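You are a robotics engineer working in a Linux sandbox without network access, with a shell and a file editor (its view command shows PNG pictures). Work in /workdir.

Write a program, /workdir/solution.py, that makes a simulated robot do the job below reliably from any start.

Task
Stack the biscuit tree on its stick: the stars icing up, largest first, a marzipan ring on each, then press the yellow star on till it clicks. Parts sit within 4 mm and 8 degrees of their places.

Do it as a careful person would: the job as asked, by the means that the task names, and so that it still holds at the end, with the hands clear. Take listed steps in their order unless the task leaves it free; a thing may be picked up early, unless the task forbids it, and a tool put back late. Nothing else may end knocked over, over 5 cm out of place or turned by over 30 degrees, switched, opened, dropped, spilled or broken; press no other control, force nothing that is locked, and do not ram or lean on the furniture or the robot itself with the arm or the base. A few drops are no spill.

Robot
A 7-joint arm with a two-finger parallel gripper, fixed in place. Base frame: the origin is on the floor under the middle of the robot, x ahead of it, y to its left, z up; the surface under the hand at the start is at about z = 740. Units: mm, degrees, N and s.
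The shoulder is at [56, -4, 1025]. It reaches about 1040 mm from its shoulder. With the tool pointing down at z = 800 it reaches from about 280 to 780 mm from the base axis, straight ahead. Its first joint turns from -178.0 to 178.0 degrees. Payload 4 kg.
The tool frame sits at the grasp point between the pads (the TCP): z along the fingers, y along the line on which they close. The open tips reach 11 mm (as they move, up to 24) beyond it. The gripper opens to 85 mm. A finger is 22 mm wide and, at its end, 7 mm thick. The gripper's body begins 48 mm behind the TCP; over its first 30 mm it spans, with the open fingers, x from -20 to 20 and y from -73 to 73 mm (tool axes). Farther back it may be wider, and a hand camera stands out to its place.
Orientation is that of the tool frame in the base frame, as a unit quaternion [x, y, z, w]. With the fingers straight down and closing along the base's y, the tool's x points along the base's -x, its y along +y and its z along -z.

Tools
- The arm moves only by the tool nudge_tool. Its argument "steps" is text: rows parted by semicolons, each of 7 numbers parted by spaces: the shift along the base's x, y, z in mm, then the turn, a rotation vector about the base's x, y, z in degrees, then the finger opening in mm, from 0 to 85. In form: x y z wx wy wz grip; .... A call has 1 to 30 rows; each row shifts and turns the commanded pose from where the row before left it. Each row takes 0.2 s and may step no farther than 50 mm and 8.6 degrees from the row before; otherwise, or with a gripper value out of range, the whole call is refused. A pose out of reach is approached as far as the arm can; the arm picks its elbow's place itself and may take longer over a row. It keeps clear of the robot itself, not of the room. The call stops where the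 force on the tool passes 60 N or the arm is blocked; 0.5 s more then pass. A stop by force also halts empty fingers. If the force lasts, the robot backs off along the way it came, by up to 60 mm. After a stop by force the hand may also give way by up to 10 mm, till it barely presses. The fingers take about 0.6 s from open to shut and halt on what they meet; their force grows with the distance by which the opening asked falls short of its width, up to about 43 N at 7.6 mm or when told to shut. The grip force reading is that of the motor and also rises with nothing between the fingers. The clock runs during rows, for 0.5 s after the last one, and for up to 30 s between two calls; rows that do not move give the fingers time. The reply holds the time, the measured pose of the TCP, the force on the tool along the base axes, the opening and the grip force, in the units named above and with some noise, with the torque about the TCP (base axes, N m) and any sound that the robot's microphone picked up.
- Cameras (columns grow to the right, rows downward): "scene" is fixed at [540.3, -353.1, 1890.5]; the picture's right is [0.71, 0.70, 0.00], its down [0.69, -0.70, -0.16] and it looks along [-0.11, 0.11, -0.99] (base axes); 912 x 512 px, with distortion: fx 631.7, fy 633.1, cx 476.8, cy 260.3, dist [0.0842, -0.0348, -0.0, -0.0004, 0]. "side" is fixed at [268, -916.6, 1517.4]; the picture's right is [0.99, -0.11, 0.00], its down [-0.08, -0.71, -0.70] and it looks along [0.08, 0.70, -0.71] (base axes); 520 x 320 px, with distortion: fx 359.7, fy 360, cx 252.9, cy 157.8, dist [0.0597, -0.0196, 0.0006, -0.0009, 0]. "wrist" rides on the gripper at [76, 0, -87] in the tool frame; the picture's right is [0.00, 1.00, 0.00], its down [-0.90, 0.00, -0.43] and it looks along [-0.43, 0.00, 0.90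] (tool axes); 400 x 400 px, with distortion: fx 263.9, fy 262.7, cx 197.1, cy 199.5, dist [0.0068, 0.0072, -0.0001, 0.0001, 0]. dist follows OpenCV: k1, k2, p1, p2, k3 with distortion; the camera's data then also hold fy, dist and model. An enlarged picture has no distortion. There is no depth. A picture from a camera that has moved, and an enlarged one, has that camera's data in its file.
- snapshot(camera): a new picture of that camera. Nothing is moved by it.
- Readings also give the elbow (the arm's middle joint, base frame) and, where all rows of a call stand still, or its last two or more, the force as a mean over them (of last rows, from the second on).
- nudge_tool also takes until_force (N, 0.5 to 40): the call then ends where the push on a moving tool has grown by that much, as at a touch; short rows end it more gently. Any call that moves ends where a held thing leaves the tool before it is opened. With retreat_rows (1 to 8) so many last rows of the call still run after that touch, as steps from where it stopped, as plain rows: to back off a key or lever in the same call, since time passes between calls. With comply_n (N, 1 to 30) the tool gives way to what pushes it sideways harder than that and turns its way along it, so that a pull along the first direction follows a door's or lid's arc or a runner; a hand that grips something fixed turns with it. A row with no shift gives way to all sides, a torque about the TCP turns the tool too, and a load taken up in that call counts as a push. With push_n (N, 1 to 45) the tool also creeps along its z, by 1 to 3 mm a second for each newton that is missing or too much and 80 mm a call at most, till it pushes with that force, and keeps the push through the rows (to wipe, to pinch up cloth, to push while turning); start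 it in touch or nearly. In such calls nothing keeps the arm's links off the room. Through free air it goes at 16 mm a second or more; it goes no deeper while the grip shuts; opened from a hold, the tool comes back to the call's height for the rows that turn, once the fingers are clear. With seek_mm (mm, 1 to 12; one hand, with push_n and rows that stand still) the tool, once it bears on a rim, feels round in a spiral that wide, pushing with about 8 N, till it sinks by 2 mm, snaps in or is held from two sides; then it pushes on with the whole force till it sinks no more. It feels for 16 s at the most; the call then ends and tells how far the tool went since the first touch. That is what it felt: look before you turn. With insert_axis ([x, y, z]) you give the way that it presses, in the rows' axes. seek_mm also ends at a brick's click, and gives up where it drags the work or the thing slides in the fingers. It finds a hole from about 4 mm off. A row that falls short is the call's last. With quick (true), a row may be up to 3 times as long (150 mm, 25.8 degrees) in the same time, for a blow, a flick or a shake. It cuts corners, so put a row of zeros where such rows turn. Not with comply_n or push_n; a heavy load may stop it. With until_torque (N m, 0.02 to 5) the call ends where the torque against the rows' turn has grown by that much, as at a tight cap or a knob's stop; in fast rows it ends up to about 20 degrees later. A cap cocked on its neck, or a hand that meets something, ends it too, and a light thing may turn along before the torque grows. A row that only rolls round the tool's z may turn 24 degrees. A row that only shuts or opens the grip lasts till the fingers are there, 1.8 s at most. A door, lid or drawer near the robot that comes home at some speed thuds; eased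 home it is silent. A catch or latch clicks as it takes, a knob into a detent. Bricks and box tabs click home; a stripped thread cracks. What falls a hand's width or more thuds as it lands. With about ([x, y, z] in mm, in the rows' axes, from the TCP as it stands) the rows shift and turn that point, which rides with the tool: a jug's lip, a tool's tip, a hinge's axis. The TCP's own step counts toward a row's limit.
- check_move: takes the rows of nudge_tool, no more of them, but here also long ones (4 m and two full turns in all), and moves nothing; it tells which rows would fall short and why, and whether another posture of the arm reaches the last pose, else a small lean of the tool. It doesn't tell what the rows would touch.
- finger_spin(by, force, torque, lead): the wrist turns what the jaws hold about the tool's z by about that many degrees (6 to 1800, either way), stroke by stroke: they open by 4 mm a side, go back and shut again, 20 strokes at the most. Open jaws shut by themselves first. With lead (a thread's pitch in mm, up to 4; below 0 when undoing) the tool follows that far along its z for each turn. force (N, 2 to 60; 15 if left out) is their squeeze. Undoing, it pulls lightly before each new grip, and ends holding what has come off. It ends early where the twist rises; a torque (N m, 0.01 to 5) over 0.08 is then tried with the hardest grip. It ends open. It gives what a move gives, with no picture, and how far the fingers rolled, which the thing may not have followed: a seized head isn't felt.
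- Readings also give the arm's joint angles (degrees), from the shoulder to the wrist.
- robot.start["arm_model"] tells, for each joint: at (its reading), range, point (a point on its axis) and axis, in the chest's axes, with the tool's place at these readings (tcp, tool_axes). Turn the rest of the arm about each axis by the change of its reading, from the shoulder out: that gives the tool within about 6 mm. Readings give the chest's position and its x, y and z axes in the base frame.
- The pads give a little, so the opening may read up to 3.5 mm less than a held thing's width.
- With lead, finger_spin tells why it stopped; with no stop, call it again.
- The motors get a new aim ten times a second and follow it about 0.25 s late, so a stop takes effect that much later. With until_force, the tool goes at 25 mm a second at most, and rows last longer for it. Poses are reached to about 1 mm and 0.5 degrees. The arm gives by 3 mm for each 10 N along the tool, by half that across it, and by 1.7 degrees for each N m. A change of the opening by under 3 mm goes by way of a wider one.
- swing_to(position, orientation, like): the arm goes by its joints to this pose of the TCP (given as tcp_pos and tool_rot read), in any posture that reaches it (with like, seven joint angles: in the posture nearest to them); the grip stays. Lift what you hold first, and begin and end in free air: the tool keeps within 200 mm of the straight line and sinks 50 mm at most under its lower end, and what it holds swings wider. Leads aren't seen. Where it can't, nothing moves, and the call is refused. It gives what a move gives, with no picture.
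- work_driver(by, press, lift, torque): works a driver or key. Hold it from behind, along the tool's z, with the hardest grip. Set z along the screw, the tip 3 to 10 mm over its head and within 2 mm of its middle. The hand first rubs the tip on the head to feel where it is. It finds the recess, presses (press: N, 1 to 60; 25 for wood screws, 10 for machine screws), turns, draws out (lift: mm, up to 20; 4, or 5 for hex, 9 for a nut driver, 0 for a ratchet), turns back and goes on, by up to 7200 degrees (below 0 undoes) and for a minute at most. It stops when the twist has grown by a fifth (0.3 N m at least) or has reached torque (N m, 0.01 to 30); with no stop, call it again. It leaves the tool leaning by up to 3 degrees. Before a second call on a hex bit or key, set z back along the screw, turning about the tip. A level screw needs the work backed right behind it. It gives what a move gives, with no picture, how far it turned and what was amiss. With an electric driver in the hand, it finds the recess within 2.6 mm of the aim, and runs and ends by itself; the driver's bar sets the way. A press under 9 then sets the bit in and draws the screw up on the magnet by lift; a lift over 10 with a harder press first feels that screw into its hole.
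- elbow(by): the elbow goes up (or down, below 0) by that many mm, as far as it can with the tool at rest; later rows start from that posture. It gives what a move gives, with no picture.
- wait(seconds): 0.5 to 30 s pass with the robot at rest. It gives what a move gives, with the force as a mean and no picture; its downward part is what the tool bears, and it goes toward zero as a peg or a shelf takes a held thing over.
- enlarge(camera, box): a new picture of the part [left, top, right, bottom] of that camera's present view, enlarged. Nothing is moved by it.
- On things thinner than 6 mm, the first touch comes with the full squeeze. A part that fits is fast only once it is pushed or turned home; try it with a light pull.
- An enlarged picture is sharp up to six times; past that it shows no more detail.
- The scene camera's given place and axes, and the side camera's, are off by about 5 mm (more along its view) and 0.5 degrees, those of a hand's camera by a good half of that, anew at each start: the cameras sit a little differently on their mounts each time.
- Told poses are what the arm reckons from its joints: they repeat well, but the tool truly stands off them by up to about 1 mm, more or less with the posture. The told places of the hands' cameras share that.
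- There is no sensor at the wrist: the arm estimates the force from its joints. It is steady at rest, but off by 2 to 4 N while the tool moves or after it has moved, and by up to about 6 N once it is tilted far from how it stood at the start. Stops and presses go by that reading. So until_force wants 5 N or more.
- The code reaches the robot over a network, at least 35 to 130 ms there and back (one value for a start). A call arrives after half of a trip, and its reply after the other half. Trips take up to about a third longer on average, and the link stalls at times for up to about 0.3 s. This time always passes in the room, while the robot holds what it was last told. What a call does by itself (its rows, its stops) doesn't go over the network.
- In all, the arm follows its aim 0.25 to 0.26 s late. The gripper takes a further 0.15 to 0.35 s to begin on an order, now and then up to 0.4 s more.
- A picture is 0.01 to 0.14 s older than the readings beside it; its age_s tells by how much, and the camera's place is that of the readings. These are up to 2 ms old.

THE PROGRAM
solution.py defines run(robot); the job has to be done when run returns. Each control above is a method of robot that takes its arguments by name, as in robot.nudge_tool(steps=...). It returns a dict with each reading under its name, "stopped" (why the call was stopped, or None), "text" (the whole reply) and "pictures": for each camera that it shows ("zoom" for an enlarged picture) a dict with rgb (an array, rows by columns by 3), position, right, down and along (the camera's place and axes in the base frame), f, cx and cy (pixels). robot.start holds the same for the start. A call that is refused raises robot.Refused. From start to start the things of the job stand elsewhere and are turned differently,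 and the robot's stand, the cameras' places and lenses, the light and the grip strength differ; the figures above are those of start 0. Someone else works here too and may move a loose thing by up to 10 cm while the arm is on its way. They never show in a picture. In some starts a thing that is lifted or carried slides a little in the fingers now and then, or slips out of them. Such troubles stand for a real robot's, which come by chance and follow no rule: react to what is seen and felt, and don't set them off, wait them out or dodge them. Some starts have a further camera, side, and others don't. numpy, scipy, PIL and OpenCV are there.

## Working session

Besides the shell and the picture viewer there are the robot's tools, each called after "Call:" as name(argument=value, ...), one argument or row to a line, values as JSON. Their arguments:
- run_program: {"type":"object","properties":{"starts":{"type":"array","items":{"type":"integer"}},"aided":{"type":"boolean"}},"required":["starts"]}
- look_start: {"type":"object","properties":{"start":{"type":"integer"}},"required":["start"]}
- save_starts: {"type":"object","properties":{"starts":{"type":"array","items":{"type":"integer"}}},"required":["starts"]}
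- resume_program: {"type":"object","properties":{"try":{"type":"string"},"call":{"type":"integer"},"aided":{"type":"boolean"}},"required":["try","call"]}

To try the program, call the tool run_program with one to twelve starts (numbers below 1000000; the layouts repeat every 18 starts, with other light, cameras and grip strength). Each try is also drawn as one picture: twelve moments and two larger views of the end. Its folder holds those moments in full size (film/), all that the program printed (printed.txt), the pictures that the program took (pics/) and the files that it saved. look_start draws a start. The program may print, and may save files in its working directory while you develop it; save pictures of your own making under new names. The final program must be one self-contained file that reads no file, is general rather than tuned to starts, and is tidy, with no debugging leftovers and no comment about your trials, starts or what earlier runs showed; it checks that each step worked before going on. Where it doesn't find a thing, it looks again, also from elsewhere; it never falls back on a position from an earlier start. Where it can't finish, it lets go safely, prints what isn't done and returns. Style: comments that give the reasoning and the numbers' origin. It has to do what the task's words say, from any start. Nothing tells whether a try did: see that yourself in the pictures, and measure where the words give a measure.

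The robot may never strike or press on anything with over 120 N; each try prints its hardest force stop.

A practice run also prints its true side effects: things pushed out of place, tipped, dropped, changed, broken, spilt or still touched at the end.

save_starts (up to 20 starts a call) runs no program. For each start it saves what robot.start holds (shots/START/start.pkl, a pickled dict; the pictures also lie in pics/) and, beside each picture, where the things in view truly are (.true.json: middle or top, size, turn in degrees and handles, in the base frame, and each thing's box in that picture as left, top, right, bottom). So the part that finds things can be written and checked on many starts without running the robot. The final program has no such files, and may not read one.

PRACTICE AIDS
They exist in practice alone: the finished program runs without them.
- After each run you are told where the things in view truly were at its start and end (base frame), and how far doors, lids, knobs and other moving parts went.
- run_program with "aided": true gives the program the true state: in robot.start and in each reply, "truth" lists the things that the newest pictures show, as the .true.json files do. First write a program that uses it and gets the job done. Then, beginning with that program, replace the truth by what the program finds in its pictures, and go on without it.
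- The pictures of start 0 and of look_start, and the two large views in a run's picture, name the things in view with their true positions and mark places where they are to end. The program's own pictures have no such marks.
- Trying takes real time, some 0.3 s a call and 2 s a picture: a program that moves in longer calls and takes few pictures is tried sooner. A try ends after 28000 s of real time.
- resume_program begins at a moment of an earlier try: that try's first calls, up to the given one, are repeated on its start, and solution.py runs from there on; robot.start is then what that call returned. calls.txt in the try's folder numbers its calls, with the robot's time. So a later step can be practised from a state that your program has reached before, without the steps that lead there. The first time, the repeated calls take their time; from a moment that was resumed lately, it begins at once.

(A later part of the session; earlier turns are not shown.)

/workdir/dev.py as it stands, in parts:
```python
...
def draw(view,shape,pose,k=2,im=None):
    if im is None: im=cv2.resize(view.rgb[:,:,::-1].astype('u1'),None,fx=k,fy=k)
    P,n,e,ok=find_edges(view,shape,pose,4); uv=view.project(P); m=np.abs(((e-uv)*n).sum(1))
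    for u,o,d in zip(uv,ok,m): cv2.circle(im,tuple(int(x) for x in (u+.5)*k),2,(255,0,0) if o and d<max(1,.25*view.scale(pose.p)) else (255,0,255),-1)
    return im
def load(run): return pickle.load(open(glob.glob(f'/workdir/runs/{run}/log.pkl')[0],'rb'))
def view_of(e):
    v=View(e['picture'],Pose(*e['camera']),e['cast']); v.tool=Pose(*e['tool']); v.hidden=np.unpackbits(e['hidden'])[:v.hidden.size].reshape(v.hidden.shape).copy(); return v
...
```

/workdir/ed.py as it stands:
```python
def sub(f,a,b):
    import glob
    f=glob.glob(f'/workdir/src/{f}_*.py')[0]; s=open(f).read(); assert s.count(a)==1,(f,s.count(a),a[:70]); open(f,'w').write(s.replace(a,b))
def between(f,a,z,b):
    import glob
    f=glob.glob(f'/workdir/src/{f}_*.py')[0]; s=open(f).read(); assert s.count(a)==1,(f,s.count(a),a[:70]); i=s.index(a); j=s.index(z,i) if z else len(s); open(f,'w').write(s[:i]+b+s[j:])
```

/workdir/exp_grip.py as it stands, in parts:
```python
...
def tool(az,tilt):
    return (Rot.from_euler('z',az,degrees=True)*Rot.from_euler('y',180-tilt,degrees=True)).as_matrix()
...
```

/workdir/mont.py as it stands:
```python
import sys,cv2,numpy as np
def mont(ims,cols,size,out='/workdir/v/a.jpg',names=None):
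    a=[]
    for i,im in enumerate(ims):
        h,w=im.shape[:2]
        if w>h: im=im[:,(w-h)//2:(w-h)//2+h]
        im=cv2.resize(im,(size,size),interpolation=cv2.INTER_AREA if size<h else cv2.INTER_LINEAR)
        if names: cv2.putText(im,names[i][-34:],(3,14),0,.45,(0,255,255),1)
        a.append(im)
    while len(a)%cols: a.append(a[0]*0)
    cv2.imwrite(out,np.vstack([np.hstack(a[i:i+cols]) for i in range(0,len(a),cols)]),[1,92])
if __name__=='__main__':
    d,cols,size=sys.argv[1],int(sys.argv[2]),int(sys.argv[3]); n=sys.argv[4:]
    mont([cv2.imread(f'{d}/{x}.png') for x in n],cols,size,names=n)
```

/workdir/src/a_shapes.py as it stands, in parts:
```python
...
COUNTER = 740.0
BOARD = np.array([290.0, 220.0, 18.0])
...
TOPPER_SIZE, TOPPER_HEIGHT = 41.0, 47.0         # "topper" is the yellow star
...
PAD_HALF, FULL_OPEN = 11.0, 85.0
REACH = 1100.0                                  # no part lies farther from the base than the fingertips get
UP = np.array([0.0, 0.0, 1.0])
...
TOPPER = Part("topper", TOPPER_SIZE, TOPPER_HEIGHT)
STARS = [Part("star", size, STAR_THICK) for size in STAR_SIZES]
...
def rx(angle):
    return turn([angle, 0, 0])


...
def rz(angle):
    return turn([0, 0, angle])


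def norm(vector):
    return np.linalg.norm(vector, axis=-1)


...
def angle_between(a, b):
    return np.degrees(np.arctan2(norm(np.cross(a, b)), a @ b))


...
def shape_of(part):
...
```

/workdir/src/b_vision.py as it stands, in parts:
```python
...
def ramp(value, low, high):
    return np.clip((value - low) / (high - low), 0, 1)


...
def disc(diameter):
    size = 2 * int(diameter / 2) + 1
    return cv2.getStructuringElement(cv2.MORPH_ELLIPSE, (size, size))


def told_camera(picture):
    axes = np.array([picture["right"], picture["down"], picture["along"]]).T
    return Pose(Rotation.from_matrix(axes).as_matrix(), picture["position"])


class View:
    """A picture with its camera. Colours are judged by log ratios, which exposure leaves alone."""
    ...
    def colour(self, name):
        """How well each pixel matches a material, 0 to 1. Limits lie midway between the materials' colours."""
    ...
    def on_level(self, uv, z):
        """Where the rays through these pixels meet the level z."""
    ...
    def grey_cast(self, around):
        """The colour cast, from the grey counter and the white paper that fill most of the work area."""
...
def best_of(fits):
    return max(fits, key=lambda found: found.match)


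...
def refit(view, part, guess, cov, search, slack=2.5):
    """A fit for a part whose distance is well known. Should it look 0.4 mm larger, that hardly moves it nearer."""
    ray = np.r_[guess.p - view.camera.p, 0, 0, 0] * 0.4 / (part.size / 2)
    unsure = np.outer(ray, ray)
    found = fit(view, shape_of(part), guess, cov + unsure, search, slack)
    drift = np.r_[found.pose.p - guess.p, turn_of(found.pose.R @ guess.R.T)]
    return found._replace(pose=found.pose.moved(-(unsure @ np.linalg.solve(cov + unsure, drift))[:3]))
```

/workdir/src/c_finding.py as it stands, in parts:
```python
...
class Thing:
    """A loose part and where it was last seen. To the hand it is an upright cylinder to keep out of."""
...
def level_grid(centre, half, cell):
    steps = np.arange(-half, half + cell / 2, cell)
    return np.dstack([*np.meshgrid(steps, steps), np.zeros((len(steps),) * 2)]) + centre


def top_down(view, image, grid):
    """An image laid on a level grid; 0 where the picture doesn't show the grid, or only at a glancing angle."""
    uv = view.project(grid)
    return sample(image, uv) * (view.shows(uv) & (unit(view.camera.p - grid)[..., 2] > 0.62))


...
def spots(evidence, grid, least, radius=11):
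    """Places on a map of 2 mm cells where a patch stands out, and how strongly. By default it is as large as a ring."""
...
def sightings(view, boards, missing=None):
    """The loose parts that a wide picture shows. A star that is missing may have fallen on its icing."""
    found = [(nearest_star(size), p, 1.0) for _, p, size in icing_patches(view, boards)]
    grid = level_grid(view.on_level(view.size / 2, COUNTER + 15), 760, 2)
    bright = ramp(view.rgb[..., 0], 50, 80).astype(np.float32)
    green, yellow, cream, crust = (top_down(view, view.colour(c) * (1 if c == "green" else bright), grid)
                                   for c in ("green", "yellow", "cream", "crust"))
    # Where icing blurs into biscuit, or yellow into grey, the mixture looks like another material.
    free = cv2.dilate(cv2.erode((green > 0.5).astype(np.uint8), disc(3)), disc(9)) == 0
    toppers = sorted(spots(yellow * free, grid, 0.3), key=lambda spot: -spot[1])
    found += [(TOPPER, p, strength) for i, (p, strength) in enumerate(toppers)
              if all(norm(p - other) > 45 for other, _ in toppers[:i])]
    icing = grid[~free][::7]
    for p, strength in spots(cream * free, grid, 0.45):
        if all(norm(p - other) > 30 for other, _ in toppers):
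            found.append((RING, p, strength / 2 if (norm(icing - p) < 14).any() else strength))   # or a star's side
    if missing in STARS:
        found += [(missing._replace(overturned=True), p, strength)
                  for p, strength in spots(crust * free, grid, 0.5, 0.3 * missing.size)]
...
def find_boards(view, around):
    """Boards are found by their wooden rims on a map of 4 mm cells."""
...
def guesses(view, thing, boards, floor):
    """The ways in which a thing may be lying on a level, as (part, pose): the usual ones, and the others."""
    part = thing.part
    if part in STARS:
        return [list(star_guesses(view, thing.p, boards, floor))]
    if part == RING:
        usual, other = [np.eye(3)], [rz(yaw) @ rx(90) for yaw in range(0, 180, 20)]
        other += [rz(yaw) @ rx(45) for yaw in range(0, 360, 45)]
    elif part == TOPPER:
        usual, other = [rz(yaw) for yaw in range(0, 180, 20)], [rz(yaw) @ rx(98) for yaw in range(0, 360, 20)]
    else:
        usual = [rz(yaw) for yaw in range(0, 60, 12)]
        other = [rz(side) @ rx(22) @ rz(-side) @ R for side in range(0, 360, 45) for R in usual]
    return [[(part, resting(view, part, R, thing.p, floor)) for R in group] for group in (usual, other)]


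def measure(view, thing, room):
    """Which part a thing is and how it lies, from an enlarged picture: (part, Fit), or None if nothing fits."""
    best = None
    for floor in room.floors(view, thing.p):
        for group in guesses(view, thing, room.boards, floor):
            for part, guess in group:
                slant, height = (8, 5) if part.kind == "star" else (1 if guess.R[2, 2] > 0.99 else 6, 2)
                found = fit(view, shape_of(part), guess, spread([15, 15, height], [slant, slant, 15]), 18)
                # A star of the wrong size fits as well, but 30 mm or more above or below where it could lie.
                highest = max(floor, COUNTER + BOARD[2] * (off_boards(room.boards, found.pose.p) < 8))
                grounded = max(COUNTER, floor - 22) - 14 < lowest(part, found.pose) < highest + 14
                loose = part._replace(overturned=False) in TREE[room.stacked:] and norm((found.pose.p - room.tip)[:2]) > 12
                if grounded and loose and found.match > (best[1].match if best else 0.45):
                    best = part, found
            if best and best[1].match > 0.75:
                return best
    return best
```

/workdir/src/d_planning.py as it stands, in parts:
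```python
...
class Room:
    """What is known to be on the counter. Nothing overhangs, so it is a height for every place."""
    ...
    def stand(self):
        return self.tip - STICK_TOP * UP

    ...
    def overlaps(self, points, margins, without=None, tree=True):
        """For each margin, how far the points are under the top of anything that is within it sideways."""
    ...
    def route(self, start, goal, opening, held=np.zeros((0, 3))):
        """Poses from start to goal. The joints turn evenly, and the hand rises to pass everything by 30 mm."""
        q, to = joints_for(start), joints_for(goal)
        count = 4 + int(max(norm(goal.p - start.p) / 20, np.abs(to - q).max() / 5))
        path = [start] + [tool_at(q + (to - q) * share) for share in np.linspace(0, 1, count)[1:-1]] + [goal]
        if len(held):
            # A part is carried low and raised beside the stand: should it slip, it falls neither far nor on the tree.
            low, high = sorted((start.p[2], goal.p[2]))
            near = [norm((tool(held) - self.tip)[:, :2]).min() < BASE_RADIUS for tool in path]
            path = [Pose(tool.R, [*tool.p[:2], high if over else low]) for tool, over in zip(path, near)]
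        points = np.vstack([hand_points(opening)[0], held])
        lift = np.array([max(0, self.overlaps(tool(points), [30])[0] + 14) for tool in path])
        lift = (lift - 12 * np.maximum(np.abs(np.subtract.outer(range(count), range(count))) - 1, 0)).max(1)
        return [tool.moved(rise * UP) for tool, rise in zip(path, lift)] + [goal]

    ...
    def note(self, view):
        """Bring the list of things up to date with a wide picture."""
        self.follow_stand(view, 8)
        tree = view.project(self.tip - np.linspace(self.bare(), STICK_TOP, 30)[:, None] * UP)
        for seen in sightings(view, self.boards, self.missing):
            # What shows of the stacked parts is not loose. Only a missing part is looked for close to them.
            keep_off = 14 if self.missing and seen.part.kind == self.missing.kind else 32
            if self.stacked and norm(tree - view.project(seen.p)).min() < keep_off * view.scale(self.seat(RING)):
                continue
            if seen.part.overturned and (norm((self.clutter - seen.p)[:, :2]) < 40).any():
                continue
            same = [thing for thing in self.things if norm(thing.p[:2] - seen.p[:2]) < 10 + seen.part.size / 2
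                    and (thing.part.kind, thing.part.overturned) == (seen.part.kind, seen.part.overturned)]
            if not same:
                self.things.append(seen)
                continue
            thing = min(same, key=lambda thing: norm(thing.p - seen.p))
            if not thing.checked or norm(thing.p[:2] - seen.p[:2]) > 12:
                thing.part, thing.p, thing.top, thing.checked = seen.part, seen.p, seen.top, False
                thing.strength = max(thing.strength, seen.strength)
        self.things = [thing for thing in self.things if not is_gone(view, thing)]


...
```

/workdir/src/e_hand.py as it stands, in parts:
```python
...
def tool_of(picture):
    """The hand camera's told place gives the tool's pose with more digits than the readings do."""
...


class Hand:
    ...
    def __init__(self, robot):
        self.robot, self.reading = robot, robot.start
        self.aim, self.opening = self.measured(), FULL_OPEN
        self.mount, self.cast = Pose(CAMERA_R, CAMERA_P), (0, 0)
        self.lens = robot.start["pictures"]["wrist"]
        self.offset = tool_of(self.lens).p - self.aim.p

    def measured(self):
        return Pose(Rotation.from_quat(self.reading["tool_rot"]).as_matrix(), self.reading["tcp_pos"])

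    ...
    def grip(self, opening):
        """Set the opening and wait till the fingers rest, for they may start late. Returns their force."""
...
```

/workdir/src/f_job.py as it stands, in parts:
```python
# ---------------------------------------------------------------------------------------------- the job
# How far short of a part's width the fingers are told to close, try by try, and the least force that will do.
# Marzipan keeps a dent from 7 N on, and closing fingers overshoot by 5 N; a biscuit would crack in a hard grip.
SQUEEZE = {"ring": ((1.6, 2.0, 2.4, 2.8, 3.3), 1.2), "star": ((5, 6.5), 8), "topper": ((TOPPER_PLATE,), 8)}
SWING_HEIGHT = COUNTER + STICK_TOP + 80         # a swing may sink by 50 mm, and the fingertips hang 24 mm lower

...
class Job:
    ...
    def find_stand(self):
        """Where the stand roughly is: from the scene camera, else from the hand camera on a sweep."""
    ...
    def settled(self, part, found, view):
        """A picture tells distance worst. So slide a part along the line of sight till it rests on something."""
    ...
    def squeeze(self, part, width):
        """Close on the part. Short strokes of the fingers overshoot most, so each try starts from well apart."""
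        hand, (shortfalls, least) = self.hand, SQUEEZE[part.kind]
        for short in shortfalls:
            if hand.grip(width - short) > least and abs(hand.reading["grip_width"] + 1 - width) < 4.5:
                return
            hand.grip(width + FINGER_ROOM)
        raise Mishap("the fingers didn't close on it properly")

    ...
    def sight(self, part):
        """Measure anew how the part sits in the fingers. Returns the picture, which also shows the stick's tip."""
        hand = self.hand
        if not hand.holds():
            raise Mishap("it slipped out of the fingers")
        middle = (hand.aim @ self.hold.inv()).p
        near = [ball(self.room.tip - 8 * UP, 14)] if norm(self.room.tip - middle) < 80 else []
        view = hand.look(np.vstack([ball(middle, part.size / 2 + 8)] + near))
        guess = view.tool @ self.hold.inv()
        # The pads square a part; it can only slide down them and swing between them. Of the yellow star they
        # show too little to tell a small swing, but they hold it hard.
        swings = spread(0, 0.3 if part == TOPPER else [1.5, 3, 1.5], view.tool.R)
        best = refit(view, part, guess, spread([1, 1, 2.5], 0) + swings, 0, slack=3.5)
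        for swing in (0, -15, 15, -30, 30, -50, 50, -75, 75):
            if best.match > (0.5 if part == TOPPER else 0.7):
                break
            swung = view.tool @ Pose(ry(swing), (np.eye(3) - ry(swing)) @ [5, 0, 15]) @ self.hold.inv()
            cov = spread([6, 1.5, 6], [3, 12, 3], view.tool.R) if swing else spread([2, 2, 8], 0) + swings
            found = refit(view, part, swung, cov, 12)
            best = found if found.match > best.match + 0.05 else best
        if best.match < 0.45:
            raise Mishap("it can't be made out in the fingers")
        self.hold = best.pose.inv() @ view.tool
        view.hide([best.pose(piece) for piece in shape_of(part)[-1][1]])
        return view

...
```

Call:
run_program(
  starts=[0,3],
  aided=true,
)

```text
start 0: the program ran to its end; ended at 364 s after 265 calls; force stops 0; side effects: tree star0 broken; tree star1 broken; tree star2 broken; tree star3 broken; tree star4 broken; tree star5 broken; picture: runs/022_start0/film.png
truly, at the start (base frame, mm): tree stand middle [581.0, -171.0, 834.0], turned -133.0 degrees; star biscuit middle [693.0, 188.0, 759.0], turned 152.0 degrees; marzipan ring middle [579.0, 142.0, 746.0], turned -81.0 degrees; star biscuit middle [238.0, -354.0, 755.0], turned 146.0 degrees; marzipan ring middle [563.0, -264.0, 746.0], turned -74.0 degrees; star biscuit middle [595.0, -459.0, 745.0], turned 164.0 degrees; marzipan ring middle [861.0, 36.0, 746.0], turned 78.0 degrees; star biscuit middle [685.0, -55.0, 763.0], turned 11.0 degrees; marzipan ring middle [341.0, -267.0, 764.0], turned -77.0 degrees; star biscuit middle [462.0, -515.0, 745.0], turned -29.0 degrees; marzipan ring middle [474.0, -102.0, 746.0], turned -86.0 degrees; star biscuit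 middle [858.0, -54.0, 761.0], turned -135.0 degrees; marzipan ring middle [373.0, -211.0, 764.0], turned -168.0 degrees; star biscuit middle [757.0, -199.0, 745.0], turned -79.0 degrees; marzipan ring middle [323.0, -125.0, 746.0], turned -148.0 degrees; sugar star middle [650.0, -266.0, 763.0], turned 59.0 degrees
truly, at the end (base frame, mm): tree stand middle [581.0, -171.0, 834.0], turned -133.0 degrees; star biscuit middle [-4028.0, 8134.0, -59995.0], turned 151.0 degrees; marzipan ring middle [579.0, 142.0, 746.0], turned -81.0 degrees; star biscuit middle [-2615.0, 9546.0, -59995.0], turned 146.0 degrees; marzipan ring middle [563.0, -264.0, 746.0], turned -74.0 degrees; star biscuit middle [-1200.0, 10960.0, -59995.0], turned 163.0 degrees; marzipan ring middle [861.0, 36.0, 746.0], turned 78.0 degrees; star biscuit middle [686.0, -55.0, 763.0], turned 13.0 degrees; marzipan ring middle [341.0, -267.0, 764.0], turned -77.0 degrees; star biscuit middle [462.0, -514.0, 745.0], turned -28.0 degrees; marzipan ring middle [474.0, -102.0, 746.0], turned -86.0 degrees; star biscuit middle [871.0, -67.0, 754.0], turned -135.0 degrees; marzipan ring middle [373.0, -211.0, 764.0], turned -168.0 degrees; star biscuit middle [781.0, -161.0, 745.0], turned 4.0 degrees; marzipan ring middle [323.0, -125.0, 746.0], turned -148.0 degrees; sugar star middle [650.0, -266.0, 763.0], turned 59.0 degrees
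stacked 0 real 240 cpu 22

start 3: the program ran to its end; ended at 484 s after 375 calls; force stops 0; side effects: tree star0 broken; tree star4 broken; tree star6 broken; picture: runs/022_start3/film.png
truly, at the start (base frame, mm): tree stand middle [625.0, -100.0, 834.0], turned -126.0 degrees; star biscuit middle [779.0, -10.0, 763.0], turned -134.0 degrees; marzipan ring middle [647.0, 197.0, 746.0], turned -90.0 degrees; star biscuit middle [512.0, 7.0, 745.0], turned 142.0 degrees; marzipan ring middle [466.0, -88.0, 746.0], turned 140.0 degrees; star biscuit middle [473.0, -296.0, 763.0], turned 144.0 degrees; marzipan ring middle [730.0, 204.0, 764.0], turned -55.0 degrees; star biscuit middle [846.0, 174.0, 755.0], turned -48.0 degrees; marzipan ring middle [672.0, -224.0, 746.0], turned 103.0 degrees; star biscuit middle [302.0, -338.0, 763.0], turned -148.0 degrees; marzipan ring middle [242.0, -182.0, 746.0], turned -38.0 degrees; star biscuit middle [684.0, 98.0, 763.0], turned -145.0 degrees; marzipan ring middle [345.0, -252.0, 764.0], turned 73.0 degrees; star biscuit middle [868.0, -103.0, 745.0], turned 77.0 degrees; marzipan ring middle [426.0, -377.0, 764.0], turned 36.0 degrees; sugar star middle [608.0, -342.0, 763.0], turned -146.0 degrees
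truly, at the end (base frame, mm): tree stand middle [625.0, -100.0, 834.0], turned -126.0 degrees; star biscuit middle [-3993.0, 8168.0, -59995.0], turned -135.0 degrees; marzipan ring middle [647.0, 197.0, 746.0], turned -90.0 degrees; star biscuit middle [511.0, 7.0, 745.0], turned 142.0 degrees; marzipan ring middle [466.0, -88.0, 746.0], turned 140.0 degrees; star biscuit middle [473.0, -299.0, 763.0], turned 147.0 degrees; marzipan ring middle [730.0, 204.0, 764.0], turned -55.0 degrees; star biscuit middle [849.0, 175.0, 755.0], turned -48.0 degrees; marzipan ring middle [672.0, -224.0, 746.0], turned 103.0 degrees; star biscuit middle [1665.0, 13824.0, -59995.0], turned -148.0 degrees; marzipan ring middle [242.0, -182.0, 746.0], turned -38.0 degrees; star biscuit middle [685.0, 97.0, 763.0], turned -145.0 degrees; marzipan ring middle [345.0, -252.0, 764.0], turned 73.0 degrees; star biscuit middle [4494.0, 16651.0, -59995.0], turned 77.0 degrees; marzipan ring middle [426.0, -377.0, 764.0], turned 36.0 degrees; sugar star middle [608.0, -342.0, 763.0], turned -146.0 degrees
stacked 0 real 369 cpu 23
```

```bash
cd /workdir && cat runs/022_*/g.txt
```

```text
108 w57 lean 20 tilt 18 2:-0.0/6 3:-0.0/8 4:-0.0/16 5:CRASH
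98 w52 lean -55 tilt 12 2:0.1/5 3:0.1/8 4:0.1/12 5:0.1/16 5:0.1/17 6:CRASH
88 w47 lean 20 tilt 0 2:0.2/7 3:0.2/8 4:0.2/17 5:0.2/20 5:0.2/21 6:CRASH
78 w42 lean 25 tilt 0 2:0.0/5 3:0.0/8 4:0.0/16 5:0.0/21 5:0.0/21 6:CRASH
68 w37 lean -45 tilt 1 2:0.2/5 3:0.2/8 4:0.2/16 5:0.2/22 5:0.2/21 6:CRASH
58 w58 lean -55 tilt 23 2:0.0/5 3:0.0/7 4:0.0/16 5:0.0/21 5:0.0/21 6:CRASH
48 w27 lean 25 tilt 0 2:0.1/7 3:0.1/8 4:0.1/17 5:0.1/21 5:0.1/21 6:6.1/0 6:6.1/0 7:7.3/0 7:7.3/0 8:8.5/0 8:8.5/0 9:9.3/0 10:10.6/0 11:11.3/0 12:12.5/0
108 w57 lean 20 tilt 0 2:-0.0/3 3:0.3/8 4:0.3/10 5:0.3/12 5:0.3/12 6:0.3/17 6:0.3/17 7:CRASH
98 w52 lean -55 tilt 0 2:0.1/5 3:0.1/6 4:0.1/10 5:0.1/13 5:0.1/13 6:0.1/17 6:0.1/17 7:0.1/21 7:0.1/21 8:0.1/21 8:0.1/21 9:0.1/17 10:0.1/19 11:0.1/22 12:0.1/22
88 w47 lean 25 tilt 0 2:0.2/6 3:0.2/9 4:0.2/11 5:0.2/13 5:0.2/13 6:0.2/17 6:0.2/17 7:0.2/21 7:0.2/21 8:0.2/21 8:0.2/21 9:-0.3/18 10:-0.3/20 11:-0.3/22 12:-0.3/22
78 w42 lean 35 tilt 16 2:0.0/4 3:0.0/8 4:0.0/9 5:0.0/12 5:0.0/13 6:0.0/17 6:0.0/17 7:0.0/21 7:0.0/22 8:0.0/21 8:0.0/21 9:0.0/18 10:0.0/19 11:0.0/22 12:0.0/22
68 w68 lean 55 tilt 1 2:0.0/6 3:0.0/6 4:0.0/10 5:0.0/12 5:0.0/13 6:0.0/17 6:0.0/17 7:CRASH
58 w58 lean 45 tilt 0 2:0.0/4 3:0.0/8 4:0.0/11 5:0.0/12 5:0.0/13 6:0.0/17 6:0.0/18 7:0.0/21 7:0.0/21 8:0.0/21 8:0.0/22 9:0.0/18 10:0.0/20 11:0.0/22 12:0.0/22
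48 w48 lean 45 tilt 0 2:0.4/4 3:0.4/7 4:0.4/11 5:0.4/13 5:0.4/13 6:0.4/17 6:0.4/17 7:CRASH
```

```bash
cd /workdir && for d in runs/0*; do [ -f $d/dev.txt ] && python3 - $d <<'E'
import sys,re
t=open(sys.argv[1]+'/dev.txt').read().split('\n'); S=[];T=[]
for i,l in enumerate(t):
    if ' take ' in l and 'MISHAP' not in l:
        m=next((re.search(r' g ([\d.]+) ([\d.]+)',x) for x in t[i::-1] if ' g ' in x))
        w,f=map(float,m.groups())
        if w<12:T.append(f)
        elif w>25.5:S.append(round(f))
if len(S)>3: print(sys.argv[1][5:],S,T)
E
done
```

```text
010_start12 [14, 15, 15, 16, 15] []
011_start1 [16, 16, 0, 16, 16, 16, 16] []
011_start12 [15, 15, 15, 15, 15, 16, 16, 16, 15] [32.0]
011_start2 [14, 14, 12, 14, 14, 15, 15, 15, 15, 14] [21.1]
014_start3 [12, 12, 13, 12, 13, 13, 13] [21.8]
014_start5 [16, 15, 16, 15, 15, 15, 16, 15, 15, 15, 15, 16, 15, 19] []
016_start1 [15, 15, 16, 16, 16, 16, 16, 16, 16, 16, 16, 16, 16, 16] [33.0, 33.0]
016_start5 [15, 15, 15, 15, 16, 16, 16, 16, 15, 15, 15, 15, 16, 16] []
016_start6 [14, 14, 15, 15, 14, 14, 14, 14, 15, 15, 14, 14, 14, 14] []
016_start8 [11, 11, 12, 12, 12, 12, 12, 12, 12, 12, 12, 12, 11, 11] [19.8, 19.8, 19.8, 19.8]
020_start9 [16, 16, 17, 17, 18, 18, 16, 16, 17, 17, 17, 17, 16, 16, 17, 17, 16, 16, 17, 17, 0, 0, 0, 0, 0, 0, 0, 0, 0, 0] []
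```

```bash
cd /workdir && cat > tr.py <<'E'
# tr.py RUN : when did true places change
from dev import *
L=load(sys.argv[1]); known=[]
for e in L:
    for t in e['truth'] or []:
        c=np.array(t['centre']); n=t['name'][:4]+'%d'%max(t['size'][:2])
        if not any(k[0]==n[:4] and norm(k[1]-c)<4 for k in known):
            known.append((n[:4],c))
            if int(e['name'].split('_')[0])>17: print(e['name'],n,c.round().astype(int),'tilt',t['tilt'])
E
python3 tr.py 020_start9; grep -E '#(7[6-9]|8[0-6]|33[6-9]|34[0-5]) ' runs/020_start9/dev.txt | grep -v lag | sed -E "s/  +/ /g" | cut -c1-150;  python3 dev.py 020_start9 4 300 29 30 31 32 118 120 128 151
```

```text
20_inspect_0 star108 [746  83 763] tilt 180
23_inspect_0 star108 [751  85 763] tilt 180
23_inspect_0 star78 [741  75 773] tilt 180
26_inspect_0 star58 [ 436 -344  763] tilt 180
32_inspect_0 star108 [616 -32 758] tilt 165
32_inspect_0 star78 [708   7 763] tilt 180
37_inspect_0 star108 [ 445 -331  773] tilt 0
43_follow_stand_0 star108 [ 445 -333  818] tilt 0
44_sight_0 star108 [ 590 -152  978] tilt 1
45_sight_0 star108 [ 589 -154  941] tilt 0
47_sight_0 star108 [ 589 -152  929] tilt 0
48_sight_0 star108 [ 589 -152  924] tilt 0
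49_sight_0 star108 [ 589 -153  912] tilt 0
50_sight_0 star108 [ 589 -152  893] tilt 0
51_sight_0 star108 [ 589 -153  873] tilt 0
52_sight_0 star108 [ 589 -153  854] tilt 0
53_sight_0 star108 [ 589 -153  835] tilt 0
54_sight_0 star108 [ 589 -153  816] tilt 0
55_sight_0 star108 [ 589 -153  797] tilt 0
56_sight_0 star108 [ 589 -153  777] tilt 0
57_sees_seated_0 star108 [ 589 -153  765] tilt 0
61_follow_stand_1 marz24 [ 809 -167  791] tilt 0
62_sight_1 marz24 [ 588 -152  947] tilt 1
63_sight_1 marz24 [ 589 -152  939] tilt 1
65_sight_1 marz24 [ 589 -152  928] tilt 1
66_sees_seated_1 marz24 [ 589 -151  776] tilt 0
75_inspect_2 suga41 [ 420 -220  766] tilt 99
80_sight_2 star78 [ 589 -151  967] tilt 0
88_sight_2 star78 [ 589 -152  849] tilt 0
89_sight_2 star78 [ 589 -152  829] tilt 0
90_sight_2 star78 [ 589 -151  809] tilt 0
91_sees_seated_2 star78 [ 589 -151  787] tilt 0
95_follow_stand_3 marz24 [519 -70 792] tilt 0
100_sees_seated_3 marz24 [ 589 -152  798] tilt 0
107_inspect_4 star58 [ 460 -341  763] tilt 0
111_follow_stand_4 star58 [ 459 -340  808] tilt 0
112_sight_4 star58 [ 589 -151  959] tilt 0
113_sight_4 star58 [ 589 -149  938] tilt 0
 159 #76 . nudge [898.0, 5.5, 823.3] F [-0.3, 0.7, -1.0] g 68.8 0.1 [ 30 82 58 39 -6 47 -73] 
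 160 #77 . nudge [898.2, 5.2, 778.3] F [-0.7, 0.2, 0.1] g 68.8 0.1 [ 30 86 58 38 -6 45 -76] 
 163 #78 . nudge [898.3, 5.4, 778.7] F [-0.8, 0.1, 0.5] g 58.0 17.7 [ 30 86 58 38 -6 45 -76] 
 164 #79 . nudge [898.3, 5.4, 778.7] F [-0.5, 0.2, 0.7] g 58.0 17.7 [ 30 86 58 38 -6 45 -76] 
 165 #80 . nudge [897.8, 6.0, 823.8] F [-1.2, -0.3, -0.6] g 58.0 17.9 [ 31 82 58 40 -6 46 -74] 
 166 #80 take 25_reach_for_0 wood n2 m0.92 p[904.2 -0.3 762.8] d[ 0.1 0.6 -0.1] tilt0.4 ERR[ 315.2 151.7 -164.2] t0
 166 #81 . nudge [513.7, -284.7, 824.0] F [-0.2, 0.4, 0.5] g 58.0 17.5 [-19 59 35 62 -29 85 -46] 
 175 #82 . nudge [435.6, -343.7, 836.0] F [0.1, 1.2, -0.6] g 58.0 17.8 [-57 59 22 82 -63 90 -30] 
 178 #83 . nudge [435.6, -343.8, 787.0] F [-1.9, 0.6, 3.4] g 58.0 18.1 [-58 64 21 82 -65 87 -26] 
 181 #84 . nudge [435.5, -343.9, 786.0] F [-1.0, 0.0, 1.4] g 69.1 0.1 [-58 64 21 82 -65 87 -26] 
 182 #85 . nudge [435.6, -344.0, 786.2] F [-1.2, 0.2, 1.2] g 69.1 0.1 [-58 64 21 82 -65 87 -26] 
 183 #86 . nudge [435.5, -344.0, 816.7] F [0.3, 1.0, -0.1] g 69.1 0.0 [-58 61 21 82 -64 88 -28] 
 184 #86 set_down None
 184 #86 LAID Part(kind='star', size=58, height=10.0, overturned=False) [ 449.1 -331.5 762.7]
 184 #86 SETUP DONE False
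 593 #336 . nudge [430.3, -350.1, 779.2] F [-0.6, 1.7, 0.2] g 69.1 0.0 [-61 64 17 80 -61 84 -27] 
 596 #337 . nudge [430.3, -350.1, 779.3] F [-0.4, 1.6, 0.6] g 58.0 16.5 [-61 64 17 80 -61 84 -27] 
 597 #338 . nudge [430.3, -350.1, 779.3] F [-0.5, 1.7, 0.6] g 58.0 16.1 [-61 64 17 80 -61 84 -27] 
 598 #339 . nudge [430.1, -350.0, 824.9] F [-0.1, -0.9, -0.3] g 58.0 15.7 [-61 60 17 81 -60 87 -30] 
 599 #339 take 106_reach_for_4 wood n2 m0.83 p[ 436. -344. 763.4] d[ 0.5 -0. 0.5] tilt0.3 ERR[-153. -192. -163.6] t0
 599 #340 . nudge [450.4, -345.3, 825.3] F [-0.6, 0.3, 0.3] g 58.0 16.3 [-75 64 -10 78 -47 78 99] 
 607 #341 . nudge [456.3, -343.8, 831.9] F [-1.7, 1.0, -0.5] g 58.0 16.3 [-80 66 -19 76 -42 76 137] 
 610 #342 . nudge [456.3, -344.3, 782.3] F [-0.3, 3.0, 3.5] g 58.0 16.2 [-80 72 -18 74 -41 74 140] 
 612 #343 . nudge [456.3, -344.3, 782.1] F [0.0, 2.7, 2.2] g 69.1 0.1 [-80 72 -18 74 -41 74 140] 
 613 #344 . nudge [456.3, -344.3, 782.3] F [0.2, 2.8, 2.1] g 69.1 0.1 [-80 72 -18 74 -41 74 140] 
 614 #345 . nudge [456.1, -344.0, 812.0] F [0.3, 2.7, 1.0] g 69.1 0.0 [-80 68 -19 76 -41 75 138] 
 615 #345 set_down None
 615 #345 add False
```

View /workdir/v/a.jpg

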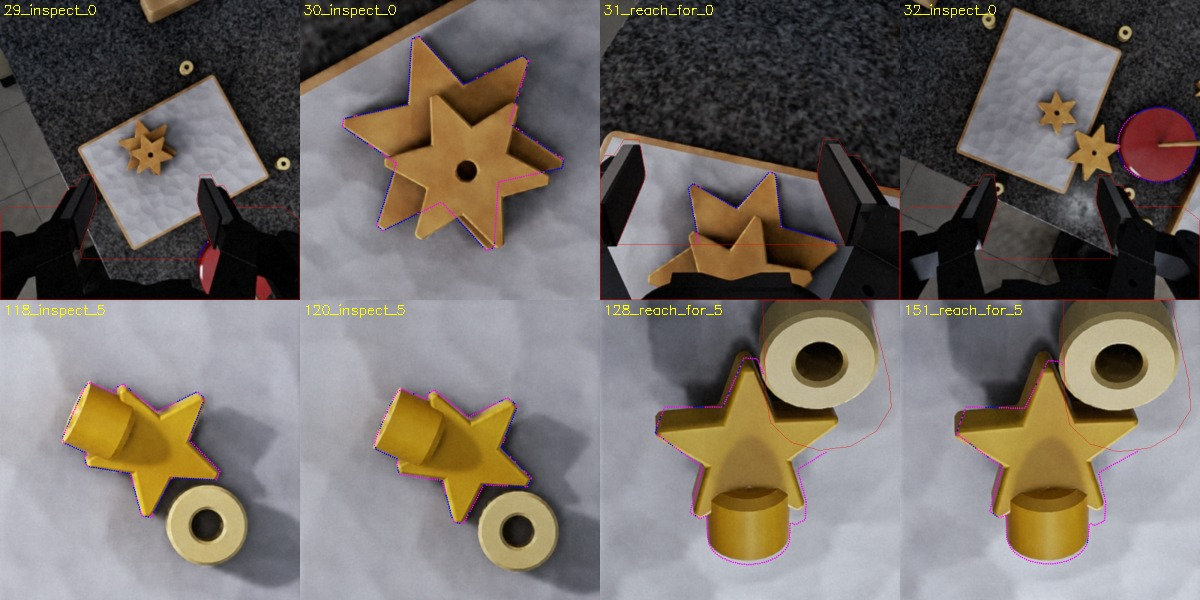

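```bash
cd /workdir && python3 - <<'E'
from dev import *
L=load('020_start9')
print([(e['name'],np.round(t['centre']).astype(int).tolist()) for e in L[15:80] for t in e['truth'] or [] if t['name'][:4]=='suga'])
E
grep -n "heard" runs/020_start9/dev.txt | head; grep take_stock runs/020_start9/dev.txt | head -1;  python3 dev.py 020_start9 3 400 37 39 40 69 72 75
```

```text
[('15_align_scene_0', [402, -175, 781]), ('16_prepare_0', [402, -175, 781]), ('17_inspect_0', [402, -175, 781]), ('18_inspect_0', [402, -175, 781]), ('19_reach_for_0', [402, -175, 781]), ('20_inspect_0', [402, -175, 781]), ('21_inspect_0', [402, -175, 781]), ('22_reach_for_0', [402, -175, 781]), ('23_inspect_0', [402, -175, 781]), ('24_inspect_0', [402, -175, 781]), ('25_reach_for_0', [402, -175, 781]), ('26_inspect_0', [402, -175, 781]), ('27_inspect_0', [402, -175, 781]), ('28_survey_0', [402, -175, 781]), ('29_inspect_0', [402, -175, 781]), ('30_inspect_0', [402, -175, 781]), ('31_reach_for_0', [402, -175, 781]), ('32_inspect_0', [402, -175, 781]), ('33_survey_0', [402, -175, 781]), ('34_inspect_0', [402, -175, 781]), ('35_inspect_0', [402, -175, 781]), ('36_reach_for_0', [402, -175, 781]), ('37_inspect_0', [402, -175, 781]), ('38_inspect_0', [402, -175, 781]), ('39_reach_for_0', [402, -175, 781]), ('40_inspect_0', [402, -175, 781]), ('41_inspect_0', [402, -175, 781]), ('42_reach_for_0', [402, -175, 781]), ('43_follow_stand_0', [402, -175, 781]), ('44_sight_0', [402, -175, 781]), ('45_sight_0', [402, -175, 781]), ('46_aim_from_above_0', [402, -175, 781]), ('47_sight_0', [402, -175, 781]), ('48_sight_0', [402, -175, 781]), ('49_sight_0', [402, -175, 781]), ('50_sight_0', [402, -175, 781]), ('51_sight_0', [402, -175, 781]), ('52_sight_0', [402, -175, 781]), ('53_sight_0', [402, -175, 781]), ('54_sight_0',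 [402, -175, 781]), ('55_sight_0', [402, -175, 781]), ('56_sight_0', [402, -175, 781]), ('57_sees_seated_0', [402, -175, 781]), ('58_inspect_1', [402, -175, 781]), ('59_inspect_1', [402, -175, 781]), ('60_reach_for_1', [402, -175, 781]), ('61_follow_stand_1', [402, -175, 781]), ('62_sight_1', [402, -175, 781]), ('63_sight_1', [402, -175, 781]), ('64_aim_from_above_1', [402, -175, 781]), ('65_sight_1', [402, -175, 781]), ('66_sees_seated_1', [402, -175, 781]), ('67_inspect_2', [402, -175, 781]), ('68_inspect_2', [402, -175, 781]), ('69_inspect_2', [402, -175, 781]), ('70_inspect_2', [402, -175, 781]), ('71_survey_2', [402, -175, 781]), ('72_inspect_2', [402, -175, 781]), ('73_inspect_2', [402, -175, 781]), ('74_reach_for_2', [402, -175, 781]), ('75_inspect_2', [420, -220, 766]), ('76_inspect_2', [420, -220, 766]), ('77_reach_for_2', [420, -220, 766]), ('78_reach_for_2', [420, -220, 766]), ('79_follow_stand_2', [420, -220, 766])]
   55 #29 take_stock 2 boards 30 clutter s78[742 213]1.0 s98[ 273 -361]1.0 s108[768 -50]1.0 s58[903   0]1.0 s88[ 574 -374]1.0 s48[ 656 -281]1.0 s68[ 510 -452]1.0 t41[ 406 -176]0.3 r24[ 225 -277]0.9 r24[ 422 -249]0.9 r24[ 808 -164]0.9 r24[449 -78]0.9 r24[518 -65]0.9 r24[917  69]0.9 r24[610 163]0.9 r24[314 557]0.5 r24[804 557]0.5 r24[891 561]0.6
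```

View /workdir/v/a.jpg

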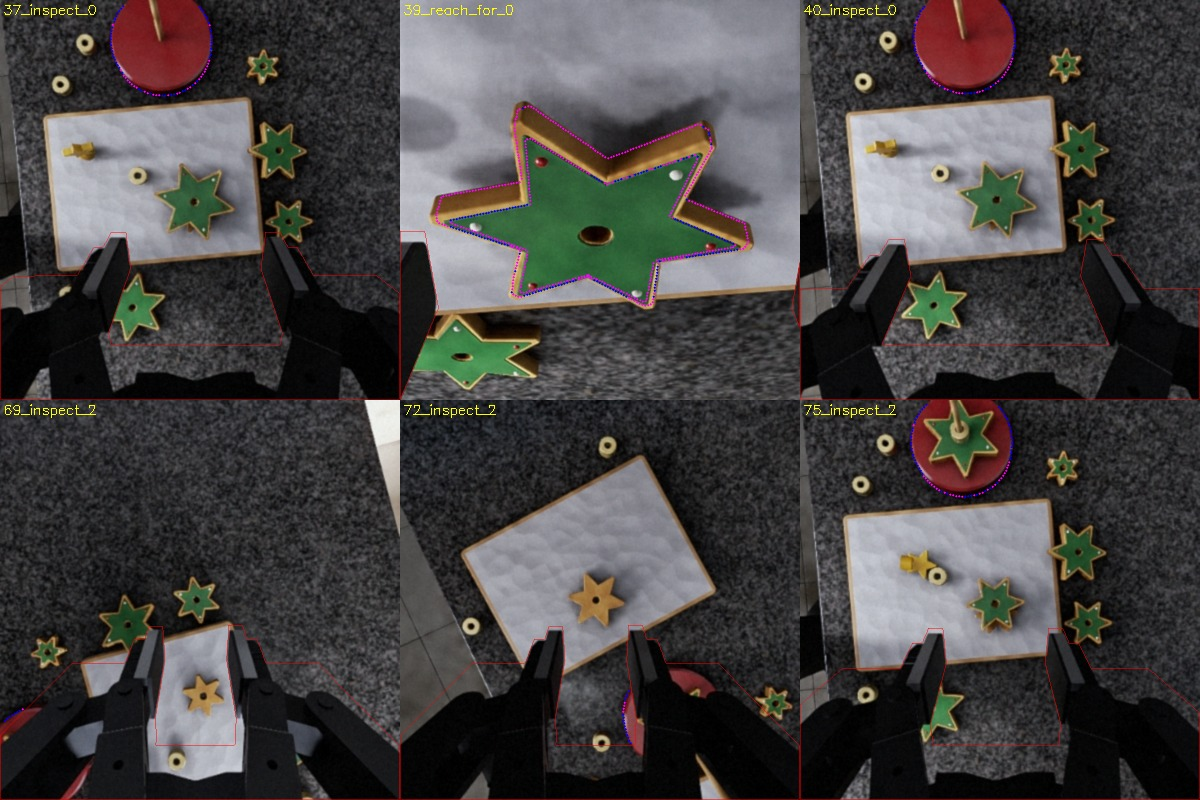

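```bash
cd /workdir && cat > t19.py <<'E'
from dev import *
from scipy.spatial import ConvexHull
P=np.vstack(shape_of(TOPPER)[0][1]); H=ConvexHull(P); com=np.array([0,0,-6.])
for eq,s in zip(H.equations,H.simplices):
    n=eq[:3]; T=P[s]; A=norm(np.cross(T[1]-T[0],T[2]-T[0]))/2
    if A>40 and n[1]<0.01 and n[0]>=-0.01:
        w=np.linalg.lstsq(np.vstack([T.T,np.ones(3)]),np.r_[com-n*(n@com+eq[3]),1],rcond=None)[0]
        print(n.round(3),'A%.0f'%A,'h%.1f'%-(n@com+eq[3]),'c%.1f'%-eq[3],'tilt %.1f'%angle_between(-n,UP),w.round(2))
import os
for s in sorted(map(int,os.listdir('shots'))):
    S=pickle.load(open(f'shots/{s}/start.pkl','rb')); pic=S['pictures']['scene']; v=View(pic,told_camera(pic)); st=find_stand(v)
    if st is None: continue
    v=View(pic,told_camera(pic),v.grey_cast(st)); T=[t for t in json.load(open(f'shots/{s}/pics/000_scene.true.json'))['things'] if t['name'][:2]=='su']
    grid = level_grid(v.on_level(v.size / 2, COUNTER + 15), 760, 2); bright = ramp(v.rgb[..., 0], 50, 80).astype(np.float32)
    g=top_down(v,v.colour('green'),grid); y=top_down(v,v.colour('yellow')*bright,grid);free = cv2.dilate(cv2.erode((g > 0.5).astype(np.uint8), disc(3)), disc(9)) == 0
    print(s,[('T' if T and norm(p[:2]-T[0]['centre'][:2])<35 else str(p[:2].astype(int)))+'%.2f'%k for p,k in spots(y*free,grid,.12) if norm(p[:2])<REACH])
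E
python3 t19.py | cut -c1-200
```

```text
[ 0.29 -0.96  0.  ] A121 h9.9 c9.9 tilt 90.0 [-0.15  1.1   0.05]
[ 0.69 -0.69 -0.22] A54 h13.3 c14.7 tilt 77.0 [ 0.9  -1.52  1.62]
[ 0.12 -0.98  0.17] A282 h9.2 c8.2 tilt 99.6 [ 0.17 -0.04  0.87]
[ 0.95 -0.   -0.31] A78 h15.1 c16.9 tilt 72.0 [0.13 0.37 0.5 ]
[ 0.95 -0.   -0.31] A78 h15.1 c16.9 tilt 72.0 [ 0.5   0.87 -0.37]
[ 0.59 -0.    0.81] A78 h24.7 c19.8 tilt 144.0 [ 0.73 -0.23  0.5 ]
[ 0.59 -0.    0.81] A78 h24.7 c19.8 tilt 144.0 [0.5  0.23 0.27]
0 ['T0.71', '[1075   36]0.30', '[979 130]0.27', '[977 132]0.27']
1 ['T0.74', '[1023   13]0.17', '[1025   13]0.17', '[1021   15]0.17', '[1023   15]0.17', '[1025   15]0.17', '[1027   15]0.17', '[1021   17]0.17', '[1023   17]0.17', '[1025   17]0.17', '[1027   17]0.17'
2 ['T0.59']
3 ['T0.74', '[1011  185]0.14', '[1013  185]0.14', '[1015  185]0.14', '[1009  187]0.14', '[1011  187]0.14', '[1013  187]0.14']
4 ['T0.58']
5 ['T0.63', '[1050  124]0.13', '[1052  124]0.13', '[1048  126]0.13', '[1050  126]0.13', '[1052  126]0.13', '[1054  126]0.13', '[1048  128]0.13', '[1050  128]0.13', '[1052  128]0.13', '[1054  128]0.13'
6 ['T0.69']
7 ['T0.63', '[1064   14]0.21', '[1062   16]0.21', '[1064   16]0.21', '[1060   18]0.21', '[1062   18]0.21', '[964 112]0.26', '[966 112]0.26', '[962 114]0.26', '[964 114]0.26', '[962 116]0.26']
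8 ['T0.82']
9 ['T0.39', '[1016  178]0.13', '[1018  178]0.13', '[1020  178]0.13', '[1022  178]0.13', '[1024  178]0.13', '[1014  180]0.13', '[1016  180]0.13', '[1018  180]0.13', '[1020  180]0.13', '[1022  180]0.13'
10 ['[ 888 -610]0.20', '[ 886 -608]0.20', '[ 888 -608]0.20', '[ 890 -608]0.20', '[ 884 -606]0.20', '[ 886 -606]0.20', '[ 888 -606]0.20', '[ 890 -606]0.20', '[ 886 -604]0.20', '[ 888 -604]0.20', '[ 890
11 ['T0.38']
12 ['T0.77', '[1067  -32]0.15', '[1069  -32]0.15', '[1071  -32]0.15', '[1073  -32]0.15', '[1075  -32]0.15', '[1067  -30]0.15', '[1069  -30]0.15', '[1071  -30]0.15', '[1073  -30]0.15', '[1075  -30]0.15
13 ['T0.80']
14 ['T0.65', '[1093  -27]0.14', '[1095  -27]0.14', '[1091  -25]0.14', '[1093  -25]0.14', '[1095  -25]0.14', '[1091  -23]0.14', '[1093  -23]0.14', '[1095  -23]0.14', '[1091  -21]0.14', '[1093  -21]0.14
15 ['T0.56']
16 ['T0.78']
17 ['T0.60', '[ 75 764]0.14', '[ 77 764]0.14', '[ 75 766]0.14', '[ 77 766]0.14', '[ 79 766]0.14', '[ 75 768]0.14', '[ 77 768]0.14', '[ 79 768]0.14', '[ 75 770]0.14', '[ 77 770]0.14', '[ 79 770]0.14', 
```

```bash
cd /workdir && python3 - <<'E'
from ed import *
sub('c','''spots(yellow * free, grid, 0.3), key=lambda spot: -spot[1])
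    found += [(TOPPER, p, strength) for''','''spots(yellow * free, grid, 0.18), key=lambda spot: -spot[1])       # from above it is a thin plate
    found += [(TOPPER, p, min(0.4 + strength, 1)) for''')
sub('c','''        usual, other = [rz(yaw) for yaw in range(0, 180, 20)], [rz(yaw) @ rx(98) for yaw in range(0, 360, 20)]
''','''        usual = [rz(yaw) for yaw in range(0, 180, 20)]
        other = [rz(yaw) @ rx(99.5) @ rz(roll) for yaw in range(0, 360, 20) for roll in (7, -7)]   # on socket and points
''')
sub('c','''(1 if guess.R[2, 2] > 0.99 else 6, 2)''','''(1.5 if part == TOPPER or guess.R[2, 2] > 0.99 else 6, 2)''')
sub('d','''            if seen.part.overturned and (norm((self.clutter - seen.p)[:, :2]) < 40).any():
                continue
''','''            if seen.part not in STARS and (norm((self.clutter - seen.p)[:, :2]) < 30).any():
                seen.strength /= 4
''')
sub('d','''        lift = np.array([max(0, self.overlaps(tool(points), [30])[0] + 14) for tool in path])
''','''        # The tallest part may have been moved to anywhere since it was seen.
        lift = np.array([max(0, self.overlaps(tool(points), [30])[0] + 14,
                             COUNTER + BOARD[2] + TOPPER_HEIGHT + 6 - tool(points)[:, 2].min()) for tool in path])
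''')
# grip
between('f','# How far short of a part','SWING_HEIGHT = ','''# The fingers' force grows evenly with how far short of a part's width they are told to close, once the pads
# have given. Biscuits crack at about 22 N, marzipan keeps a dent from 7 N on, and closing fingers overshoot by 5 N.
PAD_GIVE, FULL_SQUEEZE = 1.3, 7.6
STAR_FORCES = np.array([11, 14])                # try by try
RING_SHORTFALLS = (1.6, 2.0, 2.4, 2.8, 3.3)     # a ring is so soft that these give 2 to 5 N with any gripper
LEAST_FORCE = {"ring": 1.2, "star": 6.5, "topper": 8}
''')
sub('f','''        hand, (shortfalls, least) = self.hand, SQUEEZE[part.kind]
        for short in shortfalls:
            if hand.grip(width - short) > least and''','''        hand = self.hand
        shortfalls = {"ring": RING_SHORTFALLS, "star": PAD_GIVE + FULL_SQUEEZE * STAR_FORCES / hand.strength, "topper": [9]}
        for short in shortfalls[part.kind]:
            if hand.grip(width - short) > LEAST_FORCE[part.kind] and''')
sub('e','''        self.offset = tool_of(self.lens).p - self.aim.p
''','''        self.offset = tool_of(self.lens).p - self.aim.p
        self.strength = self.grip(0)             # it differs from gripper to gripper
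        self.grip(FULL_OPEN)
''')
E
cat > t20.py <<'E'
from dev import *
L=load('020_start9'); room=Room(); room.tip=np.array([589,-152,928.]); room.boards=find_boards(view_of(L[16]),room.stand()); room.stacked=14
ims=[]
for i,e in enumerate(L):
    if i>116 and any(f[0][0][0]=='yellow' for f in e['fits']):
        v=view_of(e); t=[t for t in e['truth'] if t['name'][:2]=='su'][0]
        if 'inspect' in e['name']:
            part,f=measure(v,Thing(TOPPER,np.array([420,-220,780.]),805,1),room); j=Job.__new__(Job); j.room=room; pose,cov=j.settled(part,f,v)
        else: f=best_of(refit(v,TOPPER,pose,cov,s) for s in (0,10)); pose=f.pose
        print(e['name'],'%.2f'%f.match,pose.p-t['centre'],np.degrees(np.arcsin(pose.R[2,[0,2]]))); ims.append(draw(v,shape_of(TOPPER),f.pose))
mont(ims[2:10],4,300)
E
python3 t20.py
```

```text
118_inspect_5 0.69 [0.25 0.15 0.32] [ 4.67 -9.07]
120_inspect_5 0.70 [0.34 0.05 0.23] [ 4.19 -9.61]
122_inspect_5 0.71 [0.77 0.32 0.26] [ 4.7  -9.44]
124_inspect_5 0.70 [0.78 0.18 0.3 ] [ 4.58 -9.8 ]
127_inspect_5 0.68 [-0.11  0.04  0.52] [  4.59 -10.36]
128_reach_for_5 0.50 [0.3  0.79 0.19] [  4.21 -16.76]
132_inspect_5 0.65 [0.1  0.09 0.55] [  4.7  -10.44]
137_inspect_5 0.68 [0.82 0.44 0.26] [ 4.73 -9.43]
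143_inspect_5 0.69 [0.75 0.54 0.53] [  4.68 -10.41]
150_inspect_5 0.69 [-0.04 -0.07  0.3 ] [ 4.13 -9.24]
151_reach_for_5 0.49 [0.19 1.14 0.16] [  3.23 -16.92]
159_inspect_5 0.66 [0.63 0.28 0.35] [ 4.5  -9.93]
169_inspect_5 0.69 [0.77 0.17 0.37] [ 4.64 -9.98]
180_inspect_5 0.61 [0.24 0.12 0.38] [ 5.59 -9.98]
```

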